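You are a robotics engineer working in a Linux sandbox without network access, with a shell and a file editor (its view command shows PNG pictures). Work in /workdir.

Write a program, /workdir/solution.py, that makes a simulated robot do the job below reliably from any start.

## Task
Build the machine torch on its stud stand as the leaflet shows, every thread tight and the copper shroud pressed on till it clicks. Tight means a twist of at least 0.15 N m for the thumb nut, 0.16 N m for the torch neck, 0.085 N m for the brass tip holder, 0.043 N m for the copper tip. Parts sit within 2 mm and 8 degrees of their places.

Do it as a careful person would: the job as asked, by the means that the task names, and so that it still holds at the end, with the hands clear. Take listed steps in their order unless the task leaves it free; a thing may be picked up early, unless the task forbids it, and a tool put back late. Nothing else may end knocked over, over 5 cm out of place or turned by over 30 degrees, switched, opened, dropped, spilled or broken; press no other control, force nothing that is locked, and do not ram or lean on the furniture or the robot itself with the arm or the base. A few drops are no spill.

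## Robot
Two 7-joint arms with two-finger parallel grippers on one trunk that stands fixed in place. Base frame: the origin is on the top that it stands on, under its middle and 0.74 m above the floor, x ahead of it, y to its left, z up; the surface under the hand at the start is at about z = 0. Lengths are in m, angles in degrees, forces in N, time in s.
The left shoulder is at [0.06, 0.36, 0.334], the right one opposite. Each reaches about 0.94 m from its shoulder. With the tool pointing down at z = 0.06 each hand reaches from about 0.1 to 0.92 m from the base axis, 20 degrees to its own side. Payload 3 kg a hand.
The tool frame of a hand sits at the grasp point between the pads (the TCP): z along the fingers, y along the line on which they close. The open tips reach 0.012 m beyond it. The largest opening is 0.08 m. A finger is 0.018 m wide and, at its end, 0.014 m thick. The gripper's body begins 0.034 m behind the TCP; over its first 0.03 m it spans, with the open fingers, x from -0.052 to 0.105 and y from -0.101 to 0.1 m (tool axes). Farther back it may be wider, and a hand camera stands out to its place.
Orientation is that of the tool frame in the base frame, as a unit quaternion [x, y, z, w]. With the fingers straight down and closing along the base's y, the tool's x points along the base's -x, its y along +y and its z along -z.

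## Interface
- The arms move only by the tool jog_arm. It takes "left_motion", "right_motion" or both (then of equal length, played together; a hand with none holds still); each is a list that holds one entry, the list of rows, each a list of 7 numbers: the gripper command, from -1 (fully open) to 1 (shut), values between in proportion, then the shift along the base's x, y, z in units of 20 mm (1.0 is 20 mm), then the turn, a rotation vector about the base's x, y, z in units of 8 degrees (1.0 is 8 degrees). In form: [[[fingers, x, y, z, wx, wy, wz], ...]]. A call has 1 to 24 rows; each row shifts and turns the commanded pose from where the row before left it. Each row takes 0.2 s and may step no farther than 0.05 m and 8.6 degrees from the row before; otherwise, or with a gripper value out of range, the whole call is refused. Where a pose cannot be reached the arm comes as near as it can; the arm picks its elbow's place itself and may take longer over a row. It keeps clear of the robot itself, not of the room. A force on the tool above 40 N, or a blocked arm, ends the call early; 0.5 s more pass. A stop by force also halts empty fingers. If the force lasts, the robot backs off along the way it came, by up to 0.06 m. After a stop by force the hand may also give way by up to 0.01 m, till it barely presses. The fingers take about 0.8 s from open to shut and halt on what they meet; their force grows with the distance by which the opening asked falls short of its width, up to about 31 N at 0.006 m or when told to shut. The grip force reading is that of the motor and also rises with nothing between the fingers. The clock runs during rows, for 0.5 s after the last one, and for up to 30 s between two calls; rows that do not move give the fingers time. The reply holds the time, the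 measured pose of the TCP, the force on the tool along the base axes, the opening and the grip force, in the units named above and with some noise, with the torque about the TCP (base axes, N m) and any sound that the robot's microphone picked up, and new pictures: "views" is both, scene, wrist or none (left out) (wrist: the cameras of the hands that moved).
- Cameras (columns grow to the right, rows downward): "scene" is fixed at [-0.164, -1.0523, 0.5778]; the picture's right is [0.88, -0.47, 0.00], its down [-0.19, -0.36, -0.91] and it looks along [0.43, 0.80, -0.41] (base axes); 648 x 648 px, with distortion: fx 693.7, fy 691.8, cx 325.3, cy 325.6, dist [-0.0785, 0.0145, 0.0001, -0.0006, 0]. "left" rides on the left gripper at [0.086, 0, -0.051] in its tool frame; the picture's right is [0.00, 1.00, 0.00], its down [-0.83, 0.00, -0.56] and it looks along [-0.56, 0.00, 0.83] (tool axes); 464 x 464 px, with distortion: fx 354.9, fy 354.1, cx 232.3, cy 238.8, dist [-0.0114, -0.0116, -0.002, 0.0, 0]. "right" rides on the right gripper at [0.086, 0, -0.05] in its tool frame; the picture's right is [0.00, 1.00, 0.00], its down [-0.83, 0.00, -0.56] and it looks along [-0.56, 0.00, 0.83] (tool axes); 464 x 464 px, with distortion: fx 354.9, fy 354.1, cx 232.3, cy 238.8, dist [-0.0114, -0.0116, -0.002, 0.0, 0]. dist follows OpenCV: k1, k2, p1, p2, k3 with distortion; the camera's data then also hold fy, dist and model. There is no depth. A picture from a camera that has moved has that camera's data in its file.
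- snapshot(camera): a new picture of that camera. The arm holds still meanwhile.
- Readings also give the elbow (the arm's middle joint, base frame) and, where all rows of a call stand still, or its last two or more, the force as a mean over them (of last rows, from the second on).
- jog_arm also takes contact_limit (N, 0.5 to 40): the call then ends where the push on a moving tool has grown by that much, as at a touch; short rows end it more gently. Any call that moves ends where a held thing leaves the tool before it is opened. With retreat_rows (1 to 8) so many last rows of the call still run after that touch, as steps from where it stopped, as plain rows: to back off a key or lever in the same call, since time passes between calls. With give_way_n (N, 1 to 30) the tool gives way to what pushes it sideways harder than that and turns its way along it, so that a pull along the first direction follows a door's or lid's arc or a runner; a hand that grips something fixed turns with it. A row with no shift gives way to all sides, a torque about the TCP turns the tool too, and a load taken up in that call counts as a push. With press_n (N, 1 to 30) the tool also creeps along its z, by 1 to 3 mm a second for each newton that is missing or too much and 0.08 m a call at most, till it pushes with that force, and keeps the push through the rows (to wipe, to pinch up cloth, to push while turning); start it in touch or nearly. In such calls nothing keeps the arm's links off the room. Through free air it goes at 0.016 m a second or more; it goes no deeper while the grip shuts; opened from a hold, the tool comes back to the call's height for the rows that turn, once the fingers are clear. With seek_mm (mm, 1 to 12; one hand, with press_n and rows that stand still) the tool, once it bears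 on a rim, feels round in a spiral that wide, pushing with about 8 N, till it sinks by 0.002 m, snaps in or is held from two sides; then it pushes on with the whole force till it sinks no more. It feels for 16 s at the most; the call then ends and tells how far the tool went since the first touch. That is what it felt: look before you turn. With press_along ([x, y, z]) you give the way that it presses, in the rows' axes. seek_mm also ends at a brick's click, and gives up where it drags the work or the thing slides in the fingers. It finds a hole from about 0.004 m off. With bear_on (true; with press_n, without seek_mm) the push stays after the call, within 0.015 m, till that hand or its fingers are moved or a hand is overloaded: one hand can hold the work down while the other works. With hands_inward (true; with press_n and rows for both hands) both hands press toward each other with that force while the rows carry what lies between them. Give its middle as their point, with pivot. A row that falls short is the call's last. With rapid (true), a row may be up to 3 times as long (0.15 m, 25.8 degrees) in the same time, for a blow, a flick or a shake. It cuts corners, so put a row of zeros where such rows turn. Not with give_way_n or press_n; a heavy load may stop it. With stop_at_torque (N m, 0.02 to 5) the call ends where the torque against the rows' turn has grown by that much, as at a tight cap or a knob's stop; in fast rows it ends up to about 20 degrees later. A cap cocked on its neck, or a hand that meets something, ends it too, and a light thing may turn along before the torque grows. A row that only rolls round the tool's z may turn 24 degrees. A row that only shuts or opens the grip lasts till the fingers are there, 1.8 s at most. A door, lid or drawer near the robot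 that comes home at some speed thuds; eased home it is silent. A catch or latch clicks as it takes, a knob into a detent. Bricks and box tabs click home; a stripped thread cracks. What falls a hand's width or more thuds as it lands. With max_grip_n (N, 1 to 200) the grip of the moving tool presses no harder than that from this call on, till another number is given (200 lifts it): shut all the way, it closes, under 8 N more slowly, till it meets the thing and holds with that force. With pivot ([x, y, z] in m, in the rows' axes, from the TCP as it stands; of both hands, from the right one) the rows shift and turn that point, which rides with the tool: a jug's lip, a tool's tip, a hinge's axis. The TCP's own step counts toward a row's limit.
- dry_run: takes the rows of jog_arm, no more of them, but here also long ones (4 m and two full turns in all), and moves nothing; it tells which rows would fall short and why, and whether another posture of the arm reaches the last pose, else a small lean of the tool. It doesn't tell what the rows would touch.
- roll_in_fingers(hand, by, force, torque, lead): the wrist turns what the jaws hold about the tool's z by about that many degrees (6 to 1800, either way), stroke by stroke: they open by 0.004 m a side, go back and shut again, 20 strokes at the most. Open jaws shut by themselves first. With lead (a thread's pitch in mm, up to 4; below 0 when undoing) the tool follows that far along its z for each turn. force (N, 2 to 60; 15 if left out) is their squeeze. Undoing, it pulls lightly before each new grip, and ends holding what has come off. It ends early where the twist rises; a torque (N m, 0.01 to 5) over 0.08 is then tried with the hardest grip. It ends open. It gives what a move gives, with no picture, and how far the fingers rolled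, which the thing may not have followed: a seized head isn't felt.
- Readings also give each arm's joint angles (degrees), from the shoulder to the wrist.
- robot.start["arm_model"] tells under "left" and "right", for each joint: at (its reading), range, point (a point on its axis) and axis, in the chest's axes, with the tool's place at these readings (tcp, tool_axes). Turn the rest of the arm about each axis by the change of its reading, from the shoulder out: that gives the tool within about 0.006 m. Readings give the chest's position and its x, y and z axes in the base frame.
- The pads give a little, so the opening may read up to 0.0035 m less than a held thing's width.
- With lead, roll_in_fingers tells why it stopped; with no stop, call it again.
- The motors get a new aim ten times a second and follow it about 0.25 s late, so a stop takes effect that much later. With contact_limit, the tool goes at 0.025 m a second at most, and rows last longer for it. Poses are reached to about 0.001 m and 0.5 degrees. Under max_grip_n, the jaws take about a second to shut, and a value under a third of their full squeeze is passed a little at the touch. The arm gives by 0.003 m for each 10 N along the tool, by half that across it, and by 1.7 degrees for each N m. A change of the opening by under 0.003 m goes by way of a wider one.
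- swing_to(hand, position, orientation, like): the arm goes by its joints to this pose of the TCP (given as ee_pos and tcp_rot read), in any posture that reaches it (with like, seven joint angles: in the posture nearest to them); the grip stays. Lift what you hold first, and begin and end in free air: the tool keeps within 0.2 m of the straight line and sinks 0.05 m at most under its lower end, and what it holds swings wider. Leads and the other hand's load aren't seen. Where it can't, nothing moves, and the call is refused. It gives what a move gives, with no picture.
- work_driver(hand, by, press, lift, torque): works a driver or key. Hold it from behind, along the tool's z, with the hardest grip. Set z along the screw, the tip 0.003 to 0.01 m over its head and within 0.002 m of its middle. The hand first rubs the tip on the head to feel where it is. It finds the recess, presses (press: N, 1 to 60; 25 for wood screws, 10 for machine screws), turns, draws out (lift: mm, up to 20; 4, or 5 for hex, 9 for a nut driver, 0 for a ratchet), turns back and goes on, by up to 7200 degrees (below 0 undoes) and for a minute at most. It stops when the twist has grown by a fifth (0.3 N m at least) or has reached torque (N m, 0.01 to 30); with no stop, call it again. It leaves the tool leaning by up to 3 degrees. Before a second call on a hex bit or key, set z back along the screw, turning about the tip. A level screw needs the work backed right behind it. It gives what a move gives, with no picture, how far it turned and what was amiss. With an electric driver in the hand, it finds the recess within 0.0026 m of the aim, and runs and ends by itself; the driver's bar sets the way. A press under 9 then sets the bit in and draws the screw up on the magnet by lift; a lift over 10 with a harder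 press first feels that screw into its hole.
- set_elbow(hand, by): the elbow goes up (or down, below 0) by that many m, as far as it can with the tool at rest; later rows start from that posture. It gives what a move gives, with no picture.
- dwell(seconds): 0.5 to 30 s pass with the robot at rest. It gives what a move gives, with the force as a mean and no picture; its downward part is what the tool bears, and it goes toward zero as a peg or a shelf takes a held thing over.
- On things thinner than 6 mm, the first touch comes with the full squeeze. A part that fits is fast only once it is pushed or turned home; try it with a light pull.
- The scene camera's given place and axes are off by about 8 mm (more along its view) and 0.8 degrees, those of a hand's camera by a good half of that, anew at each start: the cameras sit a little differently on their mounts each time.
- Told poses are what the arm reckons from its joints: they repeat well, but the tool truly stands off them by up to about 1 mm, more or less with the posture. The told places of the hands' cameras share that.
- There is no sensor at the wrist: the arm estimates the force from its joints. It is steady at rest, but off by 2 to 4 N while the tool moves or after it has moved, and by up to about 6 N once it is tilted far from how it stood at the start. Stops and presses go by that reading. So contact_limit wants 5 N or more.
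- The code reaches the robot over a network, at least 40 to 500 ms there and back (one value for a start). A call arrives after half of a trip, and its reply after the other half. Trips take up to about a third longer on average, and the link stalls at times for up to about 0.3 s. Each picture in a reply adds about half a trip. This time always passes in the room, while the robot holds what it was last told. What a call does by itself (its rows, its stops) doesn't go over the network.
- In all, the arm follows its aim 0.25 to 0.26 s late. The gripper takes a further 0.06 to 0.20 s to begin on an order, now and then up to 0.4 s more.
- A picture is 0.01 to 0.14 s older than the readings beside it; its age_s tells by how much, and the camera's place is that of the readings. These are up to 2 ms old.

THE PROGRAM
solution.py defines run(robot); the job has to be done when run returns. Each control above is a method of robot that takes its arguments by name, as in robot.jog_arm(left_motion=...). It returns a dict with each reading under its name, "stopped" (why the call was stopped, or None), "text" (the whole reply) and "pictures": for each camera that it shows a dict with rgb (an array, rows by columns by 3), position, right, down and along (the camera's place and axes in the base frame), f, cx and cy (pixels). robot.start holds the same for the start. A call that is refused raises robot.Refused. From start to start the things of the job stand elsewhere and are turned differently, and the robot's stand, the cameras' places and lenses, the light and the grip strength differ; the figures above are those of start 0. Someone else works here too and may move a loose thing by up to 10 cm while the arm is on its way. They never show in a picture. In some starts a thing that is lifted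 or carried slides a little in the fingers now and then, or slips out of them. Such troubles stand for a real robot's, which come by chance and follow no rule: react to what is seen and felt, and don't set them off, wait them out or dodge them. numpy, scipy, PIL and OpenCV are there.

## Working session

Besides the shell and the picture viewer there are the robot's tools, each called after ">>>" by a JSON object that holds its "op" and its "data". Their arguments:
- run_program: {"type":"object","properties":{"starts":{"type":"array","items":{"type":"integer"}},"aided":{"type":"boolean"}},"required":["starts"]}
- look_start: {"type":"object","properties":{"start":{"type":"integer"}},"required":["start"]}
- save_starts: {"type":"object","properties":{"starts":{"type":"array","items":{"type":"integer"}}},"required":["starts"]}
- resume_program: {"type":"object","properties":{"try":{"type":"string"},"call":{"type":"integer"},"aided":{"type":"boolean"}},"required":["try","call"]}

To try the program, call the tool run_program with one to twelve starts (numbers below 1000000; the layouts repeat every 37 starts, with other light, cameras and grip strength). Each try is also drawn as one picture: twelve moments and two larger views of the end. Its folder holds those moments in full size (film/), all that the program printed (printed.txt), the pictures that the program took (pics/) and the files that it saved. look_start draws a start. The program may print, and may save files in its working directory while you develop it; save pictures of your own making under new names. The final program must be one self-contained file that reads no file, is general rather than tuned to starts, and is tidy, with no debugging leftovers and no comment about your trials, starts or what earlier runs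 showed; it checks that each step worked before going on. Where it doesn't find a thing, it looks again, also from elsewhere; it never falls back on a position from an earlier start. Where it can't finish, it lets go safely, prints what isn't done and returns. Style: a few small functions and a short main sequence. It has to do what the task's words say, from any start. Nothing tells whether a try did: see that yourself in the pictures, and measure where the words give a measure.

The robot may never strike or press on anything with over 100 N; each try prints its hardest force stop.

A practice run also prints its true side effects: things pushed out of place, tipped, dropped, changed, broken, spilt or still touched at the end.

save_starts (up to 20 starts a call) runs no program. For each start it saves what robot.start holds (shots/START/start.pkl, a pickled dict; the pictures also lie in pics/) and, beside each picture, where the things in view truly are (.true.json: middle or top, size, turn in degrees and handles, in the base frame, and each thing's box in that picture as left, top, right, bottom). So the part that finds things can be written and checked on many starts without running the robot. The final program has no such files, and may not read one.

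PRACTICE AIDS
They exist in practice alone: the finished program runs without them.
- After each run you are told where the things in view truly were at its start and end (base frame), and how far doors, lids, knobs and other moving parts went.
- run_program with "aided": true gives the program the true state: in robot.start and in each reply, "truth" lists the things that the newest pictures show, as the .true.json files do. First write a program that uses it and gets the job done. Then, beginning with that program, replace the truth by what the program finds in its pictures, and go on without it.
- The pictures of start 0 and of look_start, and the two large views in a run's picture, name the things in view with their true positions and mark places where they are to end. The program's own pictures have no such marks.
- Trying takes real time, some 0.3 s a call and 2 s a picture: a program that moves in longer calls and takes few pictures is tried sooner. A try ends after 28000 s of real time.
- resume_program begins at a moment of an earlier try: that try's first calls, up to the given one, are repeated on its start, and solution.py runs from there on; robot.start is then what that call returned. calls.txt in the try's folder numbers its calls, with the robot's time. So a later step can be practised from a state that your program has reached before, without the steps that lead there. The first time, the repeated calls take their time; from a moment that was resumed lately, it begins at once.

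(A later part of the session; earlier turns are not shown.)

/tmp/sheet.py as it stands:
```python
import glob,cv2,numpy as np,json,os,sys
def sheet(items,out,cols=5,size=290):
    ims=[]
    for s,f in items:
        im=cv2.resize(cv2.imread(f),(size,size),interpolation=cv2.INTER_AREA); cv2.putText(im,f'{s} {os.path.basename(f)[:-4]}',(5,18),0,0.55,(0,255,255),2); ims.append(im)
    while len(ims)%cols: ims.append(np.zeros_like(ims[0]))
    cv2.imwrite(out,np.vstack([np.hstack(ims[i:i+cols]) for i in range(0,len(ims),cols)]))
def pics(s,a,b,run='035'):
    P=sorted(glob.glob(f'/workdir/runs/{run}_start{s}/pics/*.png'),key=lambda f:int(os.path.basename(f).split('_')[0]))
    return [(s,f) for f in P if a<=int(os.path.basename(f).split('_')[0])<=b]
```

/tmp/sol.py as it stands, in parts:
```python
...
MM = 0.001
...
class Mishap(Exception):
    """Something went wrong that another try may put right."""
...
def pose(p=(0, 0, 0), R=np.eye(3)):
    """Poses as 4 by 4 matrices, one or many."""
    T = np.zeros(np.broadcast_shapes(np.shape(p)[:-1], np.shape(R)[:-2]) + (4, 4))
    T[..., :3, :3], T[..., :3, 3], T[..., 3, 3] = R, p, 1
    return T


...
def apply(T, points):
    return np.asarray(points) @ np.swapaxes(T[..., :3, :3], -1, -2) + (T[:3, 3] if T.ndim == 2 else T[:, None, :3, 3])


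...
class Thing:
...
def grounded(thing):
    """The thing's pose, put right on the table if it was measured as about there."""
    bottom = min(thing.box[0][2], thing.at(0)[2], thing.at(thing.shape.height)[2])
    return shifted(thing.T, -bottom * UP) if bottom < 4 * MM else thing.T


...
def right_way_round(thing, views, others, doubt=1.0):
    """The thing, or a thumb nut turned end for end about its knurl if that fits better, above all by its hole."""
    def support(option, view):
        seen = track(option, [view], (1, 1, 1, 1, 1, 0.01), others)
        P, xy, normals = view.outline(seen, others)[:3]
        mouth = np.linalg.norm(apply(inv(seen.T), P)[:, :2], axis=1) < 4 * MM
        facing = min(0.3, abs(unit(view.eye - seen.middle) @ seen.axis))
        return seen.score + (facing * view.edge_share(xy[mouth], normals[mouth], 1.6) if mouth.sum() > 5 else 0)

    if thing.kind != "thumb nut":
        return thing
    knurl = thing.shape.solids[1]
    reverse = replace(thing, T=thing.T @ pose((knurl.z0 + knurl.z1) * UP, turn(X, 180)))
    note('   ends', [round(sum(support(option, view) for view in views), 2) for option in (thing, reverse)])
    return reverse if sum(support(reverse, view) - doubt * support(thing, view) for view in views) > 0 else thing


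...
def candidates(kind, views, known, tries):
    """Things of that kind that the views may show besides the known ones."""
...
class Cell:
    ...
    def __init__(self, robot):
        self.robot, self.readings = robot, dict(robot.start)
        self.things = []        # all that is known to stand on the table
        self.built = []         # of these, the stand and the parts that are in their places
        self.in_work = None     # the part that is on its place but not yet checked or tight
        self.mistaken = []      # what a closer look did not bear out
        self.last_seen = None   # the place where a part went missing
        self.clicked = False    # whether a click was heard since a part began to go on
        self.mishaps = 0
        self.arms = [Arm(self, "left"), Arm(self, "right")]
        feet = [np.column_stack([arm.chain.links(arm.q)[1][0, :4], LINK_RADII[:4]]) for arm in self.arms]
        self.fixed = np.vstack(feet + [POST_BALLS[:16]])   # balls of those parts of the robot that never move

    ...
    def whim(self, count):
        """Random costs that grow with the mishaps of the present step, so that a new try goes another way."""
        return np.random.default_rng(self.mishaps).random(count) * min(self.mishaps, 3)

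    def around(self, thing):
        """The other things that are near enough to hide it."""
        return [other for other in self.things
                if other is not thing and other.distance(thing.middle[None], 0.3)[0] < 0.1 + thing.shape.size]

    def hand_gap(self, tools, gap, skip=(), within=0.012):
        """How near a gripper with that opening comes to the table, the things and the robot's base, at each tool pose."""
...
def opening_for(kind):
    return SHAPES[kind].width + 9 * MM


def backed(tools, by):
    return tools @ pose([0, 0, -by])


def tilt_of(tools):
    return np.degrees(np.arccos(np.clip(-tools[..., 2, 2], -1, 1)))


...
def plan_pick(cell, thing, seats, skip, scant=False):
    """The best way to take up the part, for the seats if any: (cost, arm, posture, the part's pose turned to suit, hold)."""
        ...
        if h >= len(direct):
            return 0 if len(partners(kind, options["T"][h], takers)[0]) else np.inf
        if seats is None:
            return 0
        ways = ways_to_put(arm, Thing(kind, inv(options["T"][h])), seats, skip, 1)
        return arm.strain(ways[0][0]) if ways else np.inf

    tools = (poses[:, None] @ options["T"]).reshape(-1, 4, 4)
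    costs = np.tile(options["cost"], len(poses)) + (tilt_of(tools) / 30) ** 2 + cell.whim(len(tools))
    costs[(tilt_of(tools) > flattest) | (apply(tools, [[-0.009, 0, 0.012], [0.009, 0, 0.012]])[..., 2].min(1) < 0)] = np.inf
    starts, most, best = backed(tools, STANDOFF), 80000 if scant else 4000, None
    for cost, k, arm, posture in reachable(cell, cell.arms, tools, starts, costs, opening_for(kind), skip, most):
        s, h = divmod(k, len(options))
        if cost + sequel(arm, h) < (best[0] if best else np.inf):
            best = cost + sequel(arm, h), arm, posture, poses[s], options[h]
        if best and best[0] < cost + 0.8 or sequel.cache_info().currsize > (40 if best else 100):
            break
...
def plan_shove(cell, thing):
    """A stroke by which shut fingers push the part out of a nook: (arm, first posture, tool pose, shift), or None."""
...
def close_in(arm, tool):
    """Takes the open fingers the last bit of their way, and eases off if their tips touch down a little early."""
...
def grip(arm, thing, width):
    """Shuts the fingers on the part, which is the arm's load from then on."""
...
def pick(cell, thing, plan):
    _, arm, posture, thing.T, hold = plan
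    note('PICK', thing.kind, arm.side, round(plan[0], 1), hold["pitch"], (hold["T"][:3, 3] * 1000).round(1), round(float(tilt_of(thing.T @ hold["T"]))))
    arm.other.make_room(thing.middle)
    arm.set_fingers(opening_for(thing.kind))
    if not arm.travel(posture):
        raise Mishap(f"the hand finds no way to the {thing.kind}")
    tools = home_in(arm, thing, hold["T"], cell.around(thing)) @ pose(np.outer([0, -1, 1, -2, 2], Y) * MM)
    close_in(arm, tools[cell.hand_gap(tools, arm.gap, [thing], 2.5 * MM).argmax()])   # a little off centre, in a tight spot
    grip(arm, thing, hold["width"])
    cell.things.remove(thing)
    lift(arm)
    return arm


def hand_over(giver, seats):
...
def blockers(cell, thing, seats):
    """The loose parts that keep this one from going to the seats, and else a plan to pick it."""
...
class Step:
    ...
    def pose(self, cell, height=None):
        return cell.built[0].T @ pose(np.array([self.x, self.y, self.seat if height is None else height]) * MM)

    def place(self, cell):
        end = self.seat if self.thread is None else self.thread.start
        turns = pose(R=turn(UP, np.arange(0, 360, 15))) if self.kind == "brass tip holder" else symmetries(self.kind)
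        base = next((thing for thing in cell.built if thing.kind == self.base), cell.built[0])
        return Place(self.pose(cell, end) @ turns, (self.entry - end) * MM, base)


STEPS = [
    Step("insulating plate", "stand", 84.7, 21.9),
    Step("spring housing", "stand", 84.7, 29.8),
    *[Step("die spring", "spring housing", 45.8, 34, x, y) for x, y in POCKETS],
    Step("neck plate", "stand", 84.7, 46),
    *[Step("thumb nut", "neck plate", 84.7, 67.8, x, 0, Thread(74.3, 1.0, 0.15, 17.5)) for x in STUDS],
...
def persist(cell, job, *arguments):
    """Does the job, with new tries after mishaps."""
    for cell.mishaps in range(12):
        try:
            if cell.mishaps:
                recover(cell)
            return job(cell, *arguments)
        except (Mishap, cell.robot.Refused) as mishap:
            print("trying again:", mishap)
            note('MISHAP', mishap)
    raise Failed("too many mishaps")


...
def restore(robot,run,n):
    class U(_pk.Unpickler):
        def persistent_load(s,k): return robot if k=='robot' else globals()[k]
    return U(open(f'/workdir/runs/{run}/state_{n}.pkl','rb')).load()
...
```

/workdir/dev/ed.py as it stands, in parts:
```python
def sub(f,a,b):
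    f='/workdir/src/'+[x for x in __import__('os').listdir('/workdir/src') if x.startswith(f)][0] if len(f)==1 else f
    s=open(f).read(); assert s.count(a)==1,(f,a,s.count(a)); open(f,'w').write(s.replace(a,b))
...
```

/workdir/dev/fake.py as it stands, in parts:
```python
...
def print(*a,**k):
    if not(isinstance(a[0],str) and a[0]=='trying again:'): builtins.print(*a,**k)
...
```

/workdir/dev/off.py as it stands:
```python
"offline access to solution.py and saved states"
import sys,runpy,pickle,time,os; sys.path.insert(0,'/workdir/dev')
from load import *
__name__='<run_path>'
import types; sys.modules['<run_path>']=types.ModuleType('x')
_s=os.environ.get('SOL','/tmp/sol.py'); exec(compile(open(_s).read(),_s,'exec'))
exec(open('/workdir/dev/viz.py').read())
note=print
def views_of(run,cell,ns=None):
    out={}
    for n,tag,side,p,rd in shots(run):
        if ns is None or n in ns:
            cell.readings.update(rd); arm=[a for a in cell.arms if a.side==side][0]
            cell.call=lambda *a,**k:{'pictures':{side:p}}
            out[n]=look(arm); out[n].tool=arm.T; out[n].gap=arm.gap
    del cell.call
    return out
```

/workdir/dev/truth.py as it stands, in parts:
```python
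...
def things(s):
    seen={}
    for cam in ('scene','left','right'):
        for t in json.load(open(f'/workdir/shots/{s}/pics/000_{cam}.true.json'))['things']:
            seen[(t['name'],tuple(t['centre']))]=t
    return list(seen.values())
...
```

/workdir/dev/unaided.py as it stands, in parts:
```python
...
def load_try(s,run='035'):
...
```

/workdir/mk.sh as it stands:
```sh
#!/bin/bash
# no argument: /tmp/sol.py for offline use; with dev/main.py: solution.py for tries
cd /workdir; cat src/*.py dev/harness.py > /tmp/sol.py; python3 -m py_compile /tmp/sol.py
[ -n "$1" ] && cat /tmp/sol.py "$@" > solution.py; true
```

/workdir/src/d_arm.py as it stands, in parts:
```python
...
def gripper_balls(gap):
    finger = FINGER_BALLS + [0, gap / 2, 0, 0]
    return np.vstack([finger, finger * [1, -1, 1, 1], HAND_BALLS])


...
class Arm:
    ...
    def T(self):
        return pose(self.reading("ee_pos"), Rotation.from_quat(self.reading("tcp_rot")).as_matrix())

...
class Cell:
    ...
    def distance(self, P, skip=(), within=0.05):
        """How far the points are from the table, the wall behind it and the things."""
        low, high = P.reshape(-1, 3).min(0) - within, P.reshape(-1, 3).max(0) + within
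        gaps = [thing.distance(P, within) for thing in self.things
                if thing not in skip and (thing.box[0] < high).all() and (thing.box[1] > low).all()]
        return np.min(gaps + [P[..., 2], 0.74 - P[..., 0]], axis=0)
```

```bash
cd /workdir && cat > /tmp/t2.py <<'E'
exec(open('/workdir/dev/unaided.py').read())
cell,view,ns,sv,known=load_try(1010)
cell.things=[Thing(*k) for k in pickle.load(open('/tmp/fx_1010.pkl','rb'))]
cell.built=[t for t in cell.things if t.kind=='stand']
for st in STEPS[:13]: cell.things.append(Thing(st.kind,st.pose(cell)))
print([n for n in ns if 1130<n<1350])
op=opening_for('copper tip'); hand=gripper_balls(op)
for n in [n for n in ns if 1130<n<1345]:
    v=view(n,op); T=v.tool
    d=np.linalg.norm(T[:3,3]-[0.294,-0.085,0.005])
    if d<0.045:
        G=backed(T,-0.03); P=apply(G,hand[:,:3])
        gaps={t.kind:round(float((t.distance(P,0.1)-hand[:,3]).min()*1000),1) for t in cell.things}
        print(n,v.arm.side,(G[:3,3]*1000).round(1),'z',G[:3,2].round(2),'y',G[:3,1].round(2),'x',G[:3,0].round(2),'tilt',round(float(tilt_of(G))),'table',round((P[:,2]-hand[:,3]).min()*1000,1),{k:g for k,g in gaps.items() if g<12})
E
python /tmp/t2.py; grep -n "" runs/035_start1010/calls.txt | sed -n '1128,1165p' | cut -d: -f2 | tr '\n' ';'; sed -n 1,14p src/d_arm.py
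```

```text
[1137, 1139, 1146, 1149, 1151, 1163, 1165, 1170, 1173, 1175, 1182, 1186, 1194, 1197, 1199, 1211, 1213, 1225, 1228, 1230, 1236, 1240, 1248, 1251, 1253, 1259, 1263, 1270, 1273, 1275, 1281, 1285, 1296, 1299, 1301, 1314, 1316, 1321, 1324, 1326, 1332]
1128 2029.3 s snapshot;1129 2031.0 s jog_arm;1130 2031.3 s snapshot;1131 2033.5 s jog_arm;1132 2035.0 s jog_arm;1133 2036.2 s jog_arm;1134 2037.6 s jog_arm;1135 2040.9 s swing_to;1136 2042.6 s swing_to;1137 2044.4 s swing_to;1138 2045.8 s swing_to;1139 2046.9 s swing_to;1140 2048.1 s swing_to;1141 2049.2 s swing_to;1142 2049.4 s snapshot;1143 2053.2 s swing_to;1144 2053.5 s snapshot;1145 2057.7 s swing_to;1146 2060.5 s swing_to;1147 2062.7 s swing_to;1148 2064.7 s jog_arm;1149 2068.1 s swing_to;1150 2071.1 s swing_to;1151 2073.9 s swing_to;1152 2076.2 s swing_to;1153 2077.6 s swing_to;1154 2078.6 s jog_arm;1155 2080.7 s swing_to;1156 2081.0 s snapshot;1157 2083.2 s swing_to;1158 2084.2 s jog_arm;1159 2084.5 s snapshot;1160 2086.2 s jog_arm;1161 2086.5 s snapshot;1162 2088.8 s jog_arm;1163 2090.2 s jog_arm;1164 2091.4 s jog_arm;1165 2092.8 s jog_arm;
# ------------------------------------------------------------------ arms

def balls(xs, ys, zs, r):
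    return [(x * MM, y * MM, z * MM, r * MM) for x in xs for y in ys for z in zs]


HAND_BALLS = np.array(
    balls((-9, 9), range(-88, 89, 16), (-46,), 13) + balls((0,), range(-80, 81, 20), (-62, -82), 23)
    + balls((-41,), (-12, 0, 12), (-44, -56), 13) + balls((92,), (0,), (-56,), 24) + balls((55,), (0,), (-74,), 14)
    + balls((0,), (0,), (-130, -165, -200, -240), 47) + balls((0,), (-60, 60), (-123,), 30))
FINGER_BALLS = np.array(
    balls((-6, 0, 6), (3, 7, 11), (9,), 3) + balls((-8, 0, 8), (0.5,), (11.5,), 0.5) + balls((-5, 5), (4, 10), (3, -4), 4.3)
    + balls((-4, 4), (12,), (-13,), 6.5) + balls((-4, 4), (16,), (-21,), 6.5) + balls((-4, 4), (20,), (-29,), 6.5))
```

```bash
cd /workdir && sed -i 's/d<0.045/d<0.06/' /tmp/t2.py && python /tmp/t2.py; python - <<'E'
exec(open('/tmp/sheet.py').read())
sheet([p for p in pics(1010,1146,1176)]+pics(1010,1199,1199)+pics(1010,1230,1230)+pics(1010,1326,1332),'/tmp/s1.png',4,360)
E
```

```text
[1137, 1139, 1146, 1149, 1151, 1163, 1165, 1170, 1173, 1175, 1182, 1186, 1194, 1197, 1199, 1211, 1213, 1225, 1228, 1230, 1236, 1240, 1248, 1251, 1253, 1259, 1263, 1270, 1273, 1275, 1281, 1285, 1296, 1299, 1301, 1314, 1316, 1321, 1324, 1326, 1332]
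```

```bash
cd /workdir && sed -i 's/if d<0.06/if T[2,3]<0.05/' /tmp/t2.py && python /tmp/t2.py
```

```text
[1137, 1139, 1146, 1149, 1151, 1163, 1165, 1170, 1173, 1175, 1182, 1186, 1194, 1197, 1199, 1211, 1213, 1225, 1228, 1230, 1236, 1240, 1248, 1251, 1253, 1259, 1263, 1270, 1273, 1275, 1281, 1285, 1296, 1299, 1301, 1314, 1316, 1321, 1324, 1326, 1332]
1151 left [238.6 -76.9  13.7] z [-0.06 -0.16 -0.99] y [-0.94  0.35  0.  ] x [-0.35 -0.92  0.17] tilt 10 table 0.5 {'stand': 2.2, 'plate board': 3.1, 'spring housing': 9.9, 'neck plate': 4.9, 'thumb nut': 10.9}
1175 left [238.3 -77.1  14.8] z [-0.06 -0.16 -0.98] y [ 0.94 -0.34  0.  ] x [ 0.34  0.92 -0.17] tilt 10 table 1.5 {'stand': 2.1, 'plate board': 3.6, 'spring housing': 11.2, 'neck plate': 5.3, 'thumb nut': 11.4}
1199 left [237.9 -79.3  14.1] z [-0.06 -0.17 -0.98] y [-0.94  0.35 -0.  ] x [-0.35 -0.92  0.18] tilt 10 table 0.8 {'stand': 0.1, 'plate board': 5.7, 'spring housing': 8.9, 'neck plate': 2.8, 'thumb nut': 8.9}
1230 right [237.8 -77.6  14.3] z [-0.06 -0.16 -0.98] y [-0.93  0.36 -0.  ] x [-0.35 -0.92  0.17] tilt 10 table 1.1 {'stand': 1.7, 'plate board': 4.0, 'spring housing': 9.8, 'neck plate': 3.9, 'thumb nut': 10.1}
1253 right [237.7 -77.3  14.8] z [-0.06 -0.16 -0.98] y [-0.94  0.35 -0.  ] x [-0.34 -0.92  0.17] tilt 10 table 1.6 {'stand': 2.1, 'plate board': 3.9, 'spring housing': 10.8, 'neck plate': 4.8, 'thumb nut': 10.9}
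1275 right [237.5 -76.9  14.3] z [-0.06 -0.16 -0.98] y [-0.94  0.35  0.  ] x [-0.35 -0.92  0.17] tilt 10 table 1.1 {'stand': 2.5, 'plate board': 3.6, 'spring housing': 10.2, 'neck plate': 4.6, 'thumb nut': 10.8}
1301 left [239.1 -76.9  13.1] z [-0.06 -0.16 -0.98] y [-0.94  0.35 -0.  ] x [-0.35 -0.92  0.18] tilt 10 table -0.1 {'stand': 2.0, 'plate board': 3.0, 'spring housing': 10.0, 'neck plate': 5.2, 'thumb nut': 11.3}
1326 left [238.2 -76.5  14.2] z [-0.06 -0.16 -0.99] y [ 0.94 -0.35  0.  ] x [ 0.34  0.92 -0.17] tilt 10 table 1.0 {'stand': 2.7, 'plate board': 3.0, 'spring housing': 10.8, 'neck plate': 5.4, 'thumb nut': 11.4}
```

View /tmp/s1.png

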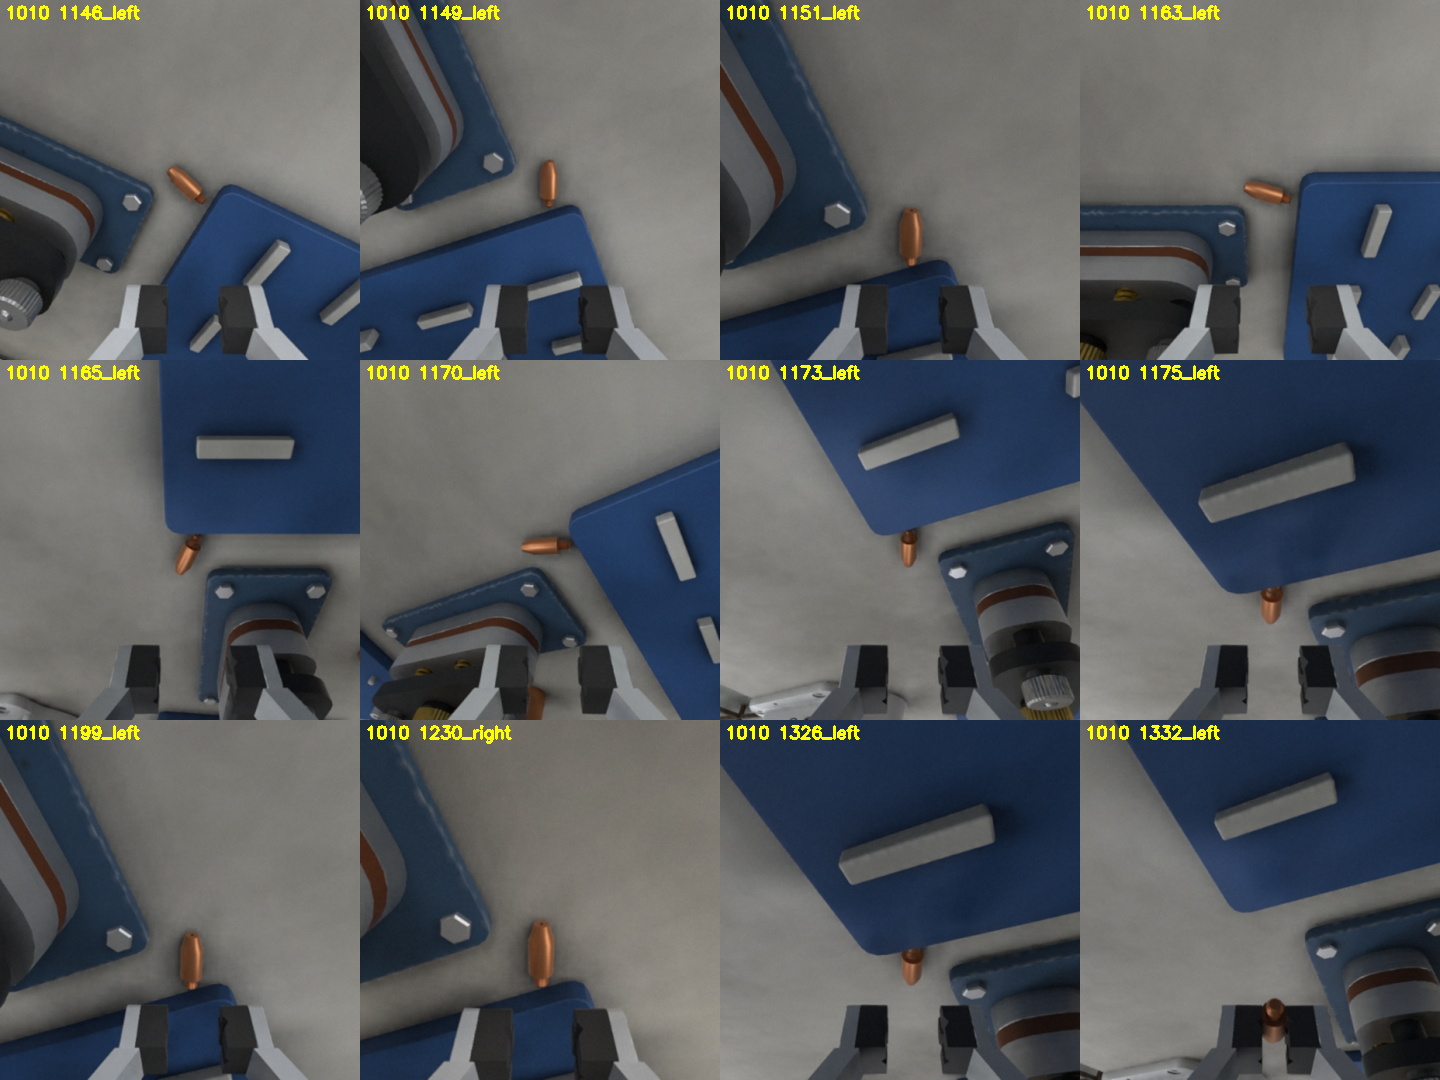

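```bash
cd /workdir && cat > /tmp/t3.py <<'E'
exec(open('/tmp/sheet.py').read())
import sys
sys.path.insert(0,'/workdir')
CAM=np.array([0.0861,0,-0.0501])
def tool(f):
    j=json.load(open(f[:-3]+'json')); r,d,a=[np.array(j[k]) for k in('right','down','along')]
    x=-0.8267*d-0.5626*a; z=-0.5626*d+0.8267*a
    return np.array(j['position'])-0.0861*x+0.0501*z
for s,a,b in((1007,560,760),):
    for _,f in pics(s,a,b): print(os.path.basename(f)[:-4],(tool(f)*1000).round().astype(int).tolist(),end='; ')
print()
for s,a,b in((1009,1400,1560),(1011,330,480)):
    for _,f in pics(s,a,b): print(os.path.basename(f)[:-4],(tool(f)*1000).round().astype(int).tolist(),end='; ')
    print()
E
python /tmp/t3.py
```

```text
565_left [290, -31, 87]; 571_left [290, -31, 86]; 577_left [290, -31, 85]; 584_left [291, -31, 85]; 591_left [291, -32, 85]; 598_left [290, -32, 84]; 605_left [290, -32, 85]; 613_left [289, -31, 145]; 618_left [308, -182, 92]; 620_left [306, -189, 91]; 625_left [299, -202, 89]; 628_left [299, -202, 89]; 630_left [301, -195, 45]; 636_left [298, -195, 65]; 643_left [399, 3, 222]; 647_right [398, -45, 296]; 650_right [397, -44, 298]; 652_right [396, -19, 259]; 667_right [404, -100, 195]; 669_right [492, -11, 195]; 672_right [315, -11, 195]; 674_right [444, 49, 99]; 676_right [452, 51, 98]; 688_left [446, 53, 102]; 691_left [446, 53, 101]; 693_left [446, 53, 57]; 699_left [446, 53, 72]; 704_left [291, -127, 121]; 707_left [291, -127, 122]; 710_left [291, -129, 105]; 719_left [292, -129, 148]; 724_left [291, -129, 166]; 727_left [291, -129, 166]; 729_left [290, -128, 121]; 736_left [290, -129, 91]; 742_left [291, -128, 90]; 748_left [290, -129, 89]; 756_left [289, -128, 89]; 
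1402_left [289, -80, 187]; 1408_left [289, -80, 187]; 1414_left [290, -80, 186]; 1420_left [289, -80, 185]; 1426_left [289, -80, 185]; 1433_left [288, -80, 187]; 1440_left [288, -79, 186]; 1448_left [289, -80, 246]; 1453_left [257, -273, 91]; 1462_left [205, -318, 163]; 1472_left [219, -304, 105]; 1475_left [218, -305, 106]; 1477_left [203, -307, 64]; 1483_left [202, -308, 89]; 1487_left [359, -197, 195]; 1491_left [239, -75, 195]; 1493_left [206, -196, 195]; 1495_left [211, -209, 120]; 1497_left [228, -193, 121]; 1502_left [208, -203, 102]; 1505_left [207, -202, 102]; 1507_left [218, -205, 58]; 1513_left [215, -203, 72]; 1520_left [337, -105, 249]; 1523_left [337, -104, 248]; 1526_left [293, -81, 232]; 1532_left [293, -81, 171]; 1537_left [340, -109, 168]; 1540_left [407, -147, 350]; 
332_right [303, 225, 114]; 334_right [304, 225, 70]; 341_right [306, 224, 84]; 346_right [277, 1, 130]; 349_right [277, 1, 130]; 352_right [278, 1, 79]; 361_right [278, 1, 123]; 368_left [486, 273, 92]; 371_left [492, 266, 92]; 377_left [488, 267, 101]; 380_left [488, 267, 101]; 382_left [487, 267, 56]; 388_left [487, 267, 71]; 399_right [192, 122, 93]; 401_right [185, 121, 93]; 406_right [187, 124, 102]; 409_right [188, 124, 102]; 411_right [188, 124, 57]; 417_right [188, 124, 72]; 423_right [301, 37, 131]; 426_right [302, 37, 131]; 429_right [302, 38, 80]; 436_right [302, 38, 120]; 438_right [377, -6, 195]; 440_right [344, 115, 196]; 444_right [255, -39, 195]; 446_right [348, -1, 210]; 448_right [336, -130, 205]; 450_right [337, -289, 205]; 453_right [348, -480, 211]; 455_right [302, -603, 192]; 457_right [329, -432, 181]; 459_right [329, -272, 181]; 461_right [329, -112, 181]; 463_right [340, 79, 176]; 471_left [347, 160, 210]; 473_left [347, 320, 210]; 475_left [347, 480, 210]; 477_left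 [348, 640, 209]; 479_left [329, 689, 180]; 
```

```bash
cd /workdir && python - <<'E'
exec(open('/tmp/sheet.py').read())
sheet(pics(1007,625,676)[:10]+pics(1009,1477,1497)[:5]+pics(1011,380,401)[:5]+pics(1011,436,444)[:5],'/tmp/s1.png',5,290)
E
sed -n '612,640p' runs/035_start1007/calls.txt | tr '\n' ';'
```

```text
612 953.9 s swing_to;613 957.6 s swing_to;614 957.7 s snapshot;615 960.9 s swing_to;616 961.0 s snapshot;617 964.4 s swing_to;618 967.6 s swing_to;619 967.7 s snapshot;620 973.1 s swing_to;621 973.2 s snapshot;622 976.6 s swing_to;623 976.8 s snapshot;624 984.4 s swing_to;625 987.0 s swing_to;626 988.6 s swing_to;627 991.4 s swing_to;628 993.8 s swing_to;629 994.6 s jog_arm;630 997.2 s swing_to;631 999.9 s swing_to;632 1000.7 s jog_arm;633 1003.4 s swing_to;634 1003.5 s snapshot;635 1006.3 s swing_to;636 1007.1 s jog_arm;637 1007.2 s snapshot;638 1008.6 s jog_arm;639 1008.7 s snapshot;640 1010.7 s jog_arm;
```

View /tmp/s1.png

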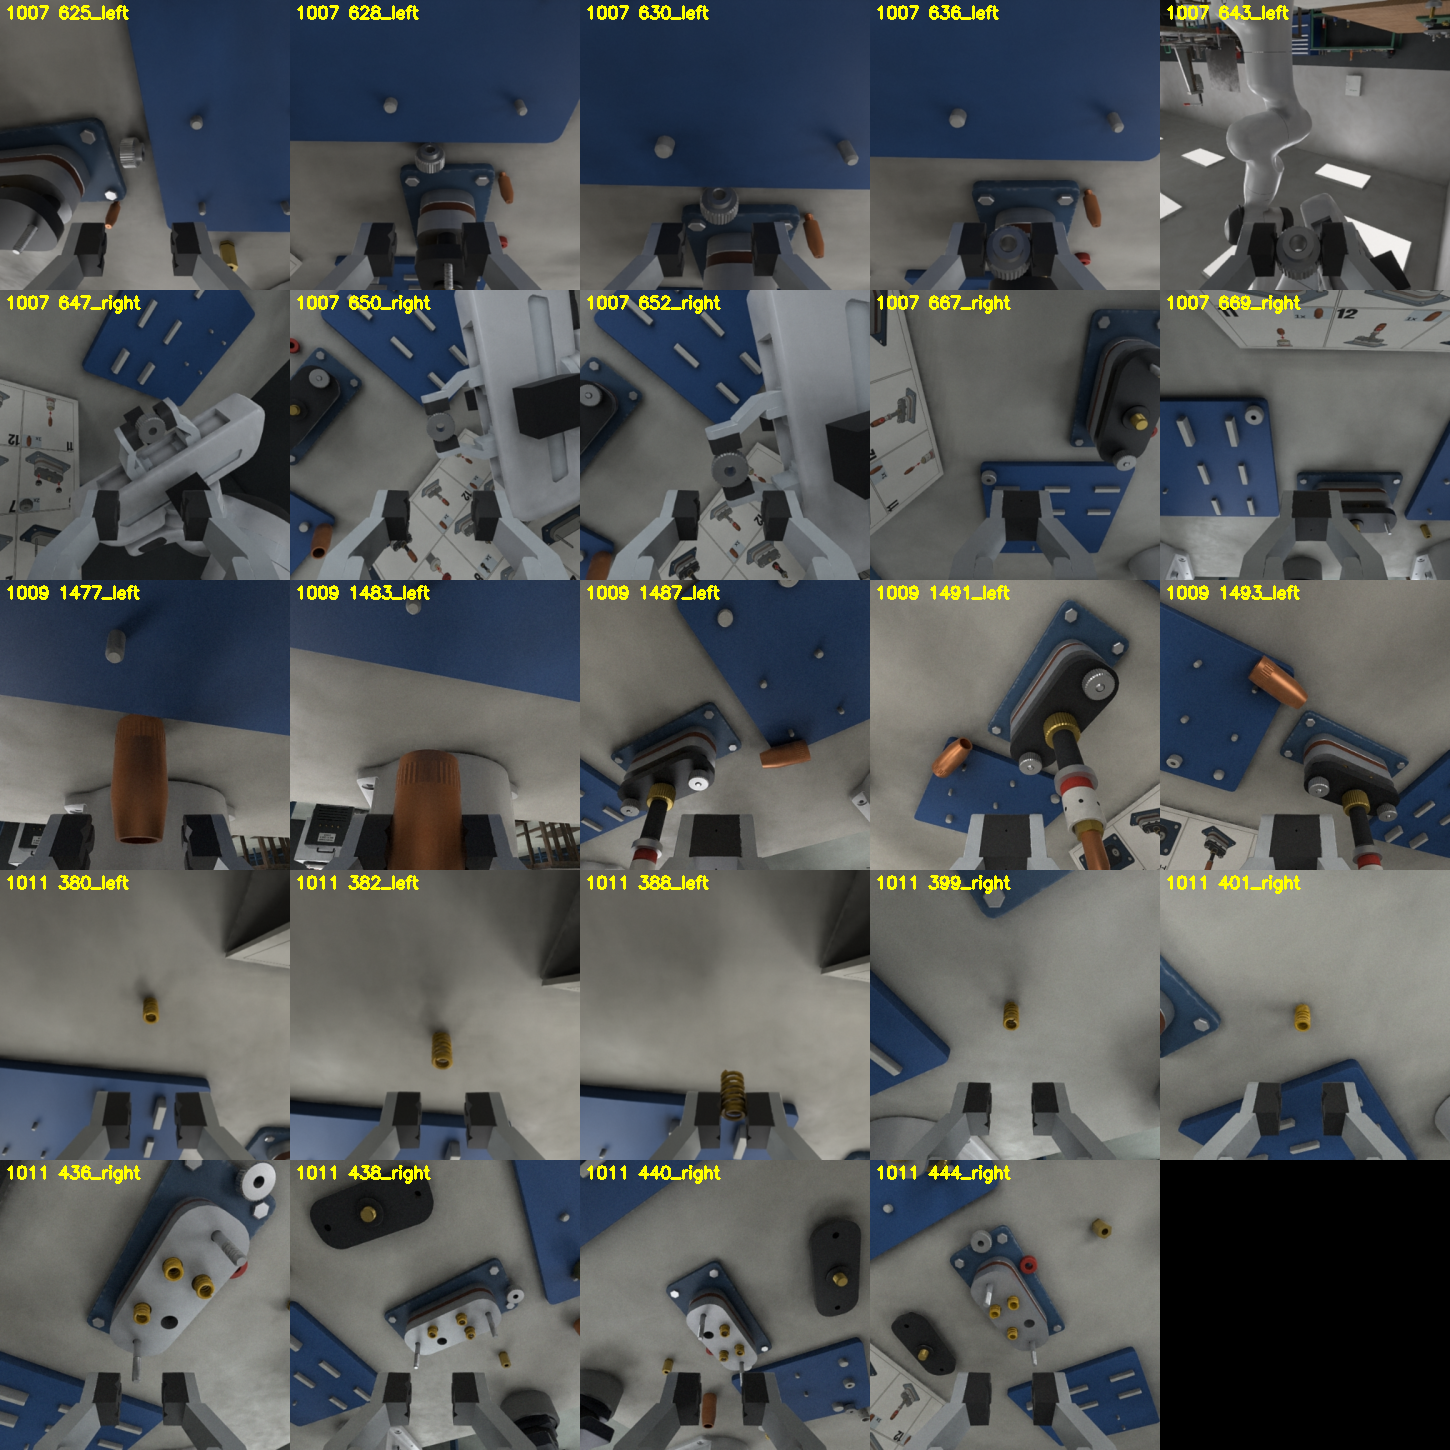

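```bash
cd /workdir && sed -n '650,682p' runs/035_start1007/calls.txt | tr '\n' ';'; echo; sed -n '/def jog/,/def slide/p' src/d_arm.py; sed -n '/def travel/,/def go_to_any/p' src/d_arm.py; sed -n 200,345p src/f_plan.py
```

```text
650 1022.9 s snapshot;651 1025.7 s swing_to;652 1026.5 s jog_arm;653 1026.6 s snapshot;654 1029.0 s jog_arm;655 1029.8 s jog_arm;656 1030.0 s snapshot;657 1032.9 s jog_arm;658 1034.3 s jog_arm;659 1036.8 s jog_arm;660 1037.8 s jog_arm;661 1038.8 s jog_arm;662 1039.8 s jog_arm;663 1040.8 s jog_arm;664 1040.9 s snapshot;665 1042.6 s jog_arm;666 1045.1 s swing_to;667 1045.9 s jog_arm;668 1048.5 s swing_to;669 1048.7 s snapshot;670 1051.4 s swing_to;671 1052.2 s jog_arm;672 1052.3 s snapshot;673 1053.8 s jog_arm;674 1053.9 s snapshot;675 1056.1 s jog_arm;676 1057.2 s jog_arm;677 1058.4 s jog_arm;678 1061.0 s jog_arm;679 1062.0 s jog_arm;680 1064.8 s jog_arm;681 1064.9 s snapshot;682 1066.1 s jog_arm;
    def jog(self, rows, **options):
        for i in range(0, len(rows), 24):
            reply = self.cell.call("jog_arm", **{self.side + "_motion": [rows[i:i + 24]]}, **options)
            step = np.sum(rows[i:i + 24], axis=0)[1:] * np.repeat([0.02, math.radians(8)], 3)
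            if "row's line" in str(reply["stopped"]):
                self.aim = shifted(self.aim, unit(step[:3]) * (unit(step[:3]) @ (self.T - self.aim)[:3, 3]))
            elif reply["stopped"] or "press_n" in options or "out of reach" in reply["text"]:
                self.aim = self.T
            else:
                self.aim = nudged(self.aim, step)
            self.check_load(reply)
            if reply["stopped"]:
                break
        return reply

    def check_load(self, reply):
        """After a stop or a change of the opening, feels whether the load is still between the fingers."""
        if self.load is not None and (reply["stopped"] or self.gap < self.held - 3 * MM):
            self.cell.call("jog_arm", **{self.side + "_motion": [[[1, 0, 0, 0, 0, 0, 0]]]})
            if self.gap < 3 * MM:
                kind, self.load, self.cell.last_seen = self.load.kind, None, self.T[:3, 3] * [1, 1, 0]
                raise Mishap(f"the {kind} slipped out of the fingers")
            if self.gap < self.held - 3 * MM:
                self.held, self.load.T = self.gap, shifted(self.load.T, -0.015 * self.T[2, :3])
                raise Mishap(f"the {self.load.kind} has slid down to a thinner end")

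    def slide(self, goal, speed=1.0, **options):
    def travel(self, goal):
        """Swings to the posture by a clear way. Tells whether it got there."""
        route = self.route(goal)
        return route is not None and all(self.swing(end) for end in route)

    def strain(self, Q):
        """What speaks against each posture: a joint near its end, the elbow aside, the wrist turned over."""
        return np.maximum(0, 12 - self.chain.slack(Q)) / 12 + (Q[..., 2] / 60) ** 2 + (Q[..., 4] / 130) ** 2

    def effort(self, Q):
        """The strain of each posture, and the length of the way to it."""
        return self.strain(Q) + np.abs((Q - self.q) * [1, 1, 1, 1, 0.6, 0.6, 0.35]).max(1) / 100

    def go_to_any(self, goals, costs):


def plan_handover(giver, seats):
    """Ways for the other hand to take the load, the best first: (postures of giver and taker, the load turned, hold)."""
    cell, taker, kind = giver.cell, giver.other, giver.load.kind
    options, turns = partners(kind, inv(giver.load.T), taking_holds(cell, kind, seats))
    ways = []
    for hold, load in list(zip(options, giver.load.T @ turns))[:12]:
        between = load @ hold["T"]
        tools = meetings(giver, between, 60)
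        index, QA = giver.chain.postures(tools)
        if not len(QA):
            continue
        (away, keep), resting = giver.follow(QA, backed(tools[index], 0.06), 2), taker.rest(tools[0, :3, 3])
        keep &= (giver.margin(QA, resting) > 0) & (giver.margin(away[:, -1], resting) > -0.005)
        index, QA = index[keep], QA[keep]
        for i, QB, effort in zip(*taker.ways_in(tools @ between, backed(tools @ between, STANDOFF), opening_for(kind))):
            for qa in QA[index == i]:
                cost = hold["cost"] + effort + giver.effort(qa[None])[0] + tools[i, 2, 3] * 6 + tilt_of(tools[i] @ between) / 40
                ways.append((cost, qa, QB, load, hold))
        if len(ways) > 100:
            break
    for _, qa, qb, load, hold in sorted(ways, key=lambda way: way[0])[:60]:
        if taker.margin(qb, qa)[0] > 0:
            yield qa, qb, load, hold


def in_the_way(cell, thing, margin):
    """The loose parts that come nearer than the margin to the thing on its way up."""
    P = apply(thing.T, thing.shape.skin) + np.array([3, 7, 13, 22, 35])[:, None, None] * MM * UP
    return [other for other in cell.loose if other is not thing and other.distance(P).min() < margin]


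def plan_rakes(cell, thing):
    """Strokes by which the torch neck draws the part away from the robot, the best first: (the neck's seats, shift)."""
    spot, corners = thing.middle * [1, 1, 0], apply(thing.T, thing.shape.corners)
    top, others, plans = corners[:, 2].max(), [other for other in cell.things if other is not thing], []
    outward = max(range(0, 360, 5), key=lambda bearing: cell.elbow_room(spot + 0.02 * heading(bearing)))
    for aside, length, lean, toward in grid(np.arange(-75, 76, 15), [0.02, 0.03, 0.045, 0.06, 0.08], [25, 35], [-35, 0, 35]):
        way, R = heading(outward + aside), turn(heading(outward + toward + 90), lean)
        body = np.vstack([SHAPES[RAKE].corners, SHAPES[RAKE].skin[::3]]) @ R.T
        start = spot - 8 * MM * R[:, 2] * [1, 1, 0] + (3 * MM - body[:, 2].min()) * UP
        front = ((start + body)[start[2] + body[:, 2] < top + 2 * MM] @ way).max()
        start, shift = start + ((corners @ way).min() - RAKE_GAP - front) * way, (length + RAKE_GAP) * way
        swept = start + body + np.array([0.03 * UP, 0 * UP, shift / 2, shift])[:, None]
        path = spot + 8 * MM * UP + np.linspace(0, length + max(0, top - thing.shape.width), 5)[:, None] * way   # it may fall over
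        room = min(other.distance(path).min() for other in others) - thing.shape.width / 2
        gain = cell.freedom(spot + length * way) - cell.freedom(spot)
        if gain > 0.7 and room > 0.002 and cell.distance(swept, [thing]).min() > 2.5 * MM:
            cost = length * 25 - gain + max(0, 0.025 - room) * 150 + abs(toward) / 100
            plans.append((cost, pose(start, R) @ symmetries(RAKE), shift))
    return [plans[k][1:] for k in np.argsort([plan[0] for plan in plans] + cell.whim(len(plans)) / 2)[:60]]


def can_stroke(arm, posture, tool, shift):
    """Whether the arm gets from the posture straight to the tool pose and on by the shift."""
    down, reached = arm.follow(posture, tool[None])
    along, drawn = arm.follow(down[:, -1], shifted(tool, shift)[None])
    trail = np.vstack([down[0], along[0]])
    return reached[0] and drawn[0] and arm.robot_gap(trail, 0.03, arm.other.rest(tool[:3, 3])).min() > GUARD + 5 * MM


def way_to_rake(arm, load, rakes):
    """The first of the strokes that the arm can make with such a load: (first posture, seat, shift), or None."""
    return next(((posture, seat, shift) for seats, shift in rakes for posture, seat in ways_to_put(arm, load, seats, count=3)
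                 if can_stroke(arm, posture, seat @ inv(load.T), shift)), None)


def room_to_pick(cell, thing, shifts):
    """For each shift of the part, the gap that an open hand from above would have; below 0 where there is no room."""
    options = holds(thing.kind)
    tools = thing.T @ symmetries(thing.kind)[:, None] @ options["T"]
    costs = options["cost"] + tilt_of(tools) / 6 + 100 * (backed(tools, -0.012)[..., 2, 3] < MM)
    tools = tools.reshape(-1, 4, 4)[np.argsort(costs.ravel(), kind="stable")[:24]]
    return np.array([cell.hand_gap(shifted(tools, shift), opening_for(thing.kind), [thing]).max() for shift in shifts])


def pushes(cell, thing):
    """The shifts that would bring the part to a freer spot, the best first: (cost, bearing, length)."""
    corners, others = apply(thing.T, thing.shape.corners), [other for other in cell.things if other is not thing]
    found = []
    for bearing, length in grid(np.arange(0, 360, 5), [0.03, 0.055, 0.08, 0.12]):
        path = corners + np.linspace(0, length, 13)[:, None, None] * heading(bearing) + 3 * MM * UP
        gaps = np.min([other.distance(path, 0.03).min(1) for other in others], axis=0)
        if gaps.min() > min(gaps[0], 0) - 2 * MM and gaps[-1] > 4 * MM:
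            freer = cell.freedom(thing.middle + length * heading(bearing)) - cell.freedom(thing.middle)
            found.append(((gaps[-1] - gaps[0]) * 200 + freer, bearing, length))
    room = room_to_pick(cell, thing, [0 * X] + [length * heading(bearing) for _, bearing, length in found]).clip(-0.03)
    gains = [gain for gain, _, _ in found] + 200 * (room[1:] - room[0])
    return sorted((length * 25 - gain, bearing, length) for gain, (_, bearing, length) in zip(gains, found) if gain > 1.2)


def push_tools(thing, bearing):
    """Poses of shut fingers, at all slants, that stand behind the part to push it along the bearing; and their costs."""
    way, corners, fingers = heading(bearing), apply(thing.T, thing.shape.corners), gripper_balls(0)[:2 * len(FINGER_BALLS)]
    bottom, top = max(corners[:, 2].min(), 0), corners[:, 2].max()
    rises = [2.5, 14] if top - bottom > 0.018 else [2.5]   # the second clears a board
    yaw, lean, pitch, aside, rise = grid(np.arange(0, 360, 45), [-25, -12, 0, 12, 25], [0, 18, 35], [-4, 0, 4], rises).T
    R = turn(heading(bearing + 90), pitch) @ turn(way, lean) @ turn(UP, bearing + yaw) @ DOWN
    P = fingers[:, :3] @ np.swapaxes(R, 1, 2)
    z = bottom + rise * MM - (P[..., 2] - fingers[:, 3]).min(1)
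    front = np.where(z[:, None] + P[..., 2] - fingers[:, 3] < top, P @ way + fingers[:, 3], -1).max(1)
    behind = ((thing.middle - corners) @ way).max() + front + RAKE_GAP
    spots = thing.middle * [1, 1, 0] + np.outer(aside * MM, heading(bearing + 90)) - np.outer(behind, way) + np.outer(z, UP)
    return pose(spots, R), front * 100 + np.abs(lean) / 25 + pitch / 25 + np.abs(aside) / 5 + rise / 14 + (yaw % 90 > 0)


def plan_shove(cell, thing):
    """A stroke by which shut fingers push the part out of a nook: (arm, first posture, tool pose, shift), or None."""
    candidates = pushes(cell, thing)
    for first in range(0, min(len(candidates), 60), 12):
        strokes = []
        for cost, bearing, length in candidates[first:first + 12]:
            tools, costs = push_tools(thing, bearing)
            shift = (length + RAKE_GAP) * heading(bearing)
            for share in (0, 0.5, 1, 0.25, 0.75):
                clear = cell.hand_gap(shifted(tools, share * shift), 0, [thing], 2 * MM) > MM if len(tools) else []
                tools, costs = tools[clear], costs[clear]
            strokes += zip(cost + costs, tools, [shift] * len(tools))
        if strokes:
            costs, tools, shifts = map(np.array, zip(*strokes))
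            ways = reachable(cell, cell.arms, tools, backed(tools, STANDOFF), costs + cell.whim(len(costs)), 0, ())
            for _, k, arm, posture in islice(ways, 100):
                if can_stroke(arm, posture, tools[k], shifts[k]):
                    return arm, posture, tools[k], shifts[k]
    return None


def free_seats(cell, thing, bottom):
    """For a few spots on the table or a board, well clear of everything, the poses of the part with its bottom there."""
    radius = np.linalg.norm((apply(thing.T, thing.shape.corners) - thing.middle)[:, :2], axis=1).max()
    ys = [other.T[1, 3] for other in cell.things]
    xs, ys = np.arange(0.08, 0.58, 0.004), np.arange(min(ys + [-0.44]), max(ys + [0.44]), 0.004)
    points = grid(xs, ys, np.array([6, 16, 24, 36, 50]) * MM).reshape(len(xs), len(ys), 5, 3)
    filled = cell.distance(points, [thing], 0.004) < 0.002
    on_board = filled[..., 0] & (cell.distance(points[..., 0, :], [t for t in cell.things if "board" not in t.kind]) < -0.002)
    room = np.array([cv2.distanceTransform(np.pad(mask & ~filled[..., 1:].any(-1), 1).astype(np.uint8), cv2.DIST_L2, 5)[1:-1, 1:-1]
                     for mask in (~filled[..., 0], on_board)]) * 0.004 - radius
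    level = points[..., 0, :] * [1, 1, 0]
    cost = np.linalg.norm(level - thing.middle, axis=-1) * 3 + np.maximum(0, 0.035 - room) * 150
    for point, reach, weight in [(cell.built[0].T[:3, 3], 0.14 + radius, 100)] + [(arm.foot, 0.3, 30) for arm in cell.arms]:
        cost += np.maximum(0, reach - np.linalg.norm(level - point, axis=-1)) * weight
    cost += np.maximum(0, level[..., 0] - 0.44) * 50 + np.maximum(0, 0.25 - level[..., 0]) * 15
    cost += np.where(room < 4 * MM, np.inf, 0) + cell.whim(cost.size).reshape(cost.shape)
    for _ in range(6):
        floor, i, j = np.unravel_index(cost.argmin(), cost.shape)
```

```bash
cd /workdir && cp -r src src_old11 && cat dev/ed.py && python - <<'E'
exec(open('dev/ed.py').read())
sub('d',"""        self.last_seen = None   # the place where a part went missing
""","""        self.last_seen = None   # the place where a part went missing
        self.snags = []         # the tool poses at which a pick has failed in the present step
""")
sub('d','''    def around(self, thing):''','''    def misgivings(self, tools):
        """Costs of tool poses like those at which a pick has failed; infinite after a second failure."""
        count = np.zeros(len(tools))
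        for T in self.snags:
            count += ((np.linalg.norm(tools[:, :3, 3] - T[:3, 3], axis=1) < 5 * MM)
                      & (tools[:, :3, 2] @ T[:3, 2] > 0.965) & (np.abs(tools[:, :3, 1] @ T[:3, 1]) > 0.92))
        return np.where(count < 2, 2 * count, np.inf)

    def around(self, thing):''')
sub('f',"+ (tilt_of(tools) / 30) ** 2 + cell.whim(len(tools))","+ (tilt_of(tools) / 30) ** 2 + cell.whim(len(tools)) + cell.misgivings(tools)")
sub('g','''    close_in(arm, tools[cell.hand_gap(tools, arm.gap, [thing], 2.5 * MM).argmax()])   # a little off centre, in a tight spot
    grip(arm, thing, hold["width"])
''','''    try:
        close_in(arm, tools[cell.hand_gap(tools, arm.gap, [thing], 2.5 * MM).argmax()])   # a little off centre, in a tight spot
        grip(arm, thing, hold["width"])
    except Mishap:
        cell.snags.append(tools[0])
        raise
''')
sub('g','''        return thing
    raise Mishap(f"the hands have no room for the {thing.kind}")''','''        return thing
    cell.snags.clear()
    raise Mishap(f"the hands have no room for the {thing.kind}")''')
sub('h','''    for cell.mishaps in range(12):''','''    cell.snags.clear()
    for cell.mishaps in range(16):''')
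E
./mk.sh; cat > /tmp/t4.py <<'E'
exec(open('/workdir/dev/unaided.py').read())
cell,view,ns,sv,known=load_try(1010)
cell.things=[Thing(*k) for k in pickle.load(open('/tmp/fx_1010.pkl','rb'))]
cell.built=[t for t in cell.things if t.kind=='stand']
for st in STEPS[:13]: cell.things.append(Thing(st.kind,st.pose(cell))); cell.built.append(cell.things[-1])
op=opening_for('copper tip'); V=[view(n,op) for n in (1163,1165)]
tip=grounded(max(candidates('copper tip',V,cell.things,2),key=lambda t:t.score)); print(tip.score,tip.middle,tip.axis)
cell.readings.update(restore(None,'033_start222',94)[0].readings)
cell.things.append(tip); seats=STEPS[13].place(cell).seats
for cell.mishaps in range(10):
    t0=time.time(); how='regular'
    found,plan=blockers(cell,tip,seats)
    if not plan: how='free'; plan=plan_pick(cell,tip,None,[tip])
    if not plan: how='scant'; plan=plan_pick(cell,tip,None,[tip],scant=True)
    if not plan:
        p=plan_shove(cell,tip); print('shove',p and (p[0].side,p[2][:3,3].round(3),p[3].round(3))); break
    T=plan[3]@plan[4]['T']; cell.snags.append(T); P=apply(T,gripper_balls(op)[:,:3]); r=gripper_balls(op)[:,3]
    print(cell.mishaps,how,round(plan[0],1),plan[1].side,(T[:3,3]*1000).round(1),T[:3,2].round(2),{t.kind:g for t in cell.things if t is not tip and (g:=round(float((t.distance(P,.1)-r).min()*1000),1))<8},round(time.time()-t0,1),flush=True)
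E
timeout 250 python /tmp/t4.py
```

```text
def sub(f,a,b):
    f='/workdir/src/'+[x for x in __import__('os').listdir('/workdir/src') if x.startswith(f)][0] if len(f)==1 else f
    s=open(f).read(); assert s.count(a)==1,(f,a,s.count(a)); open(f,'w').write(s.replace(a,b))
def put(f,start,end,new):
    "replaces from start up to (not including) end"
    f='/workdir/src/'+[x for x in __import__('os').listdir('/workdir/src') if x.startswith(f)][0]
    s=open(f).read(); assert s.count(start)==1,(f,start,s.count(start)); i=s.index(start); j=s.index(end,i+1) if end else len(s); open(f,'w').write(s[:i]+new+s[j:])Traceback (most recent call last):
  File "/tmp/t4.py", line 7, in <module>
    tip=grounded(max(candidates('copper tip',V,cell.things,2),key=lambda t:t.score)); print(tip.score,tip.middle,tip.axis)
                                                                                            ^^^^^^^^^
AttributeError: 'numpy.ndarray' object has no attribute 'score'. Did you mean: 'sort'?
```

```bash
cd /workdir && sed -i "s/tip=grounded(max(candidates('copper tip',V,cell.things,2),key=lambda t:t.score));/tip=max(candidates('copper tip',V,cell.things,2),key=lambda t:t.score); tip.T=grounded(tip);/" /tmp/t4.py && timeout 250 python /tmp/t4.py
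```

```text
0.6433038771256816 [ 0.2373 -0.0807  0.0049] [-0.3528 -0.9357  0.    ]
0 regular 6.9 left [238.5 -77.5  13.9] [-0.06 -0.16 -0.98] {'stand': 1.6, 'plate board': 3.8, 'neck plate': 4.4} 1.9
1 regular 10.7 left [238.5 -77.5  13.9] [-0.06 -0.16 -0.98] {'stand': 1.6, 'plate board': 3.8, 'neck plate': 4.4} 1.8
shove ('left', array([ 0.264, -0.078,  0.018]), array([-0.06 , -0.005,  0.   ]))
```

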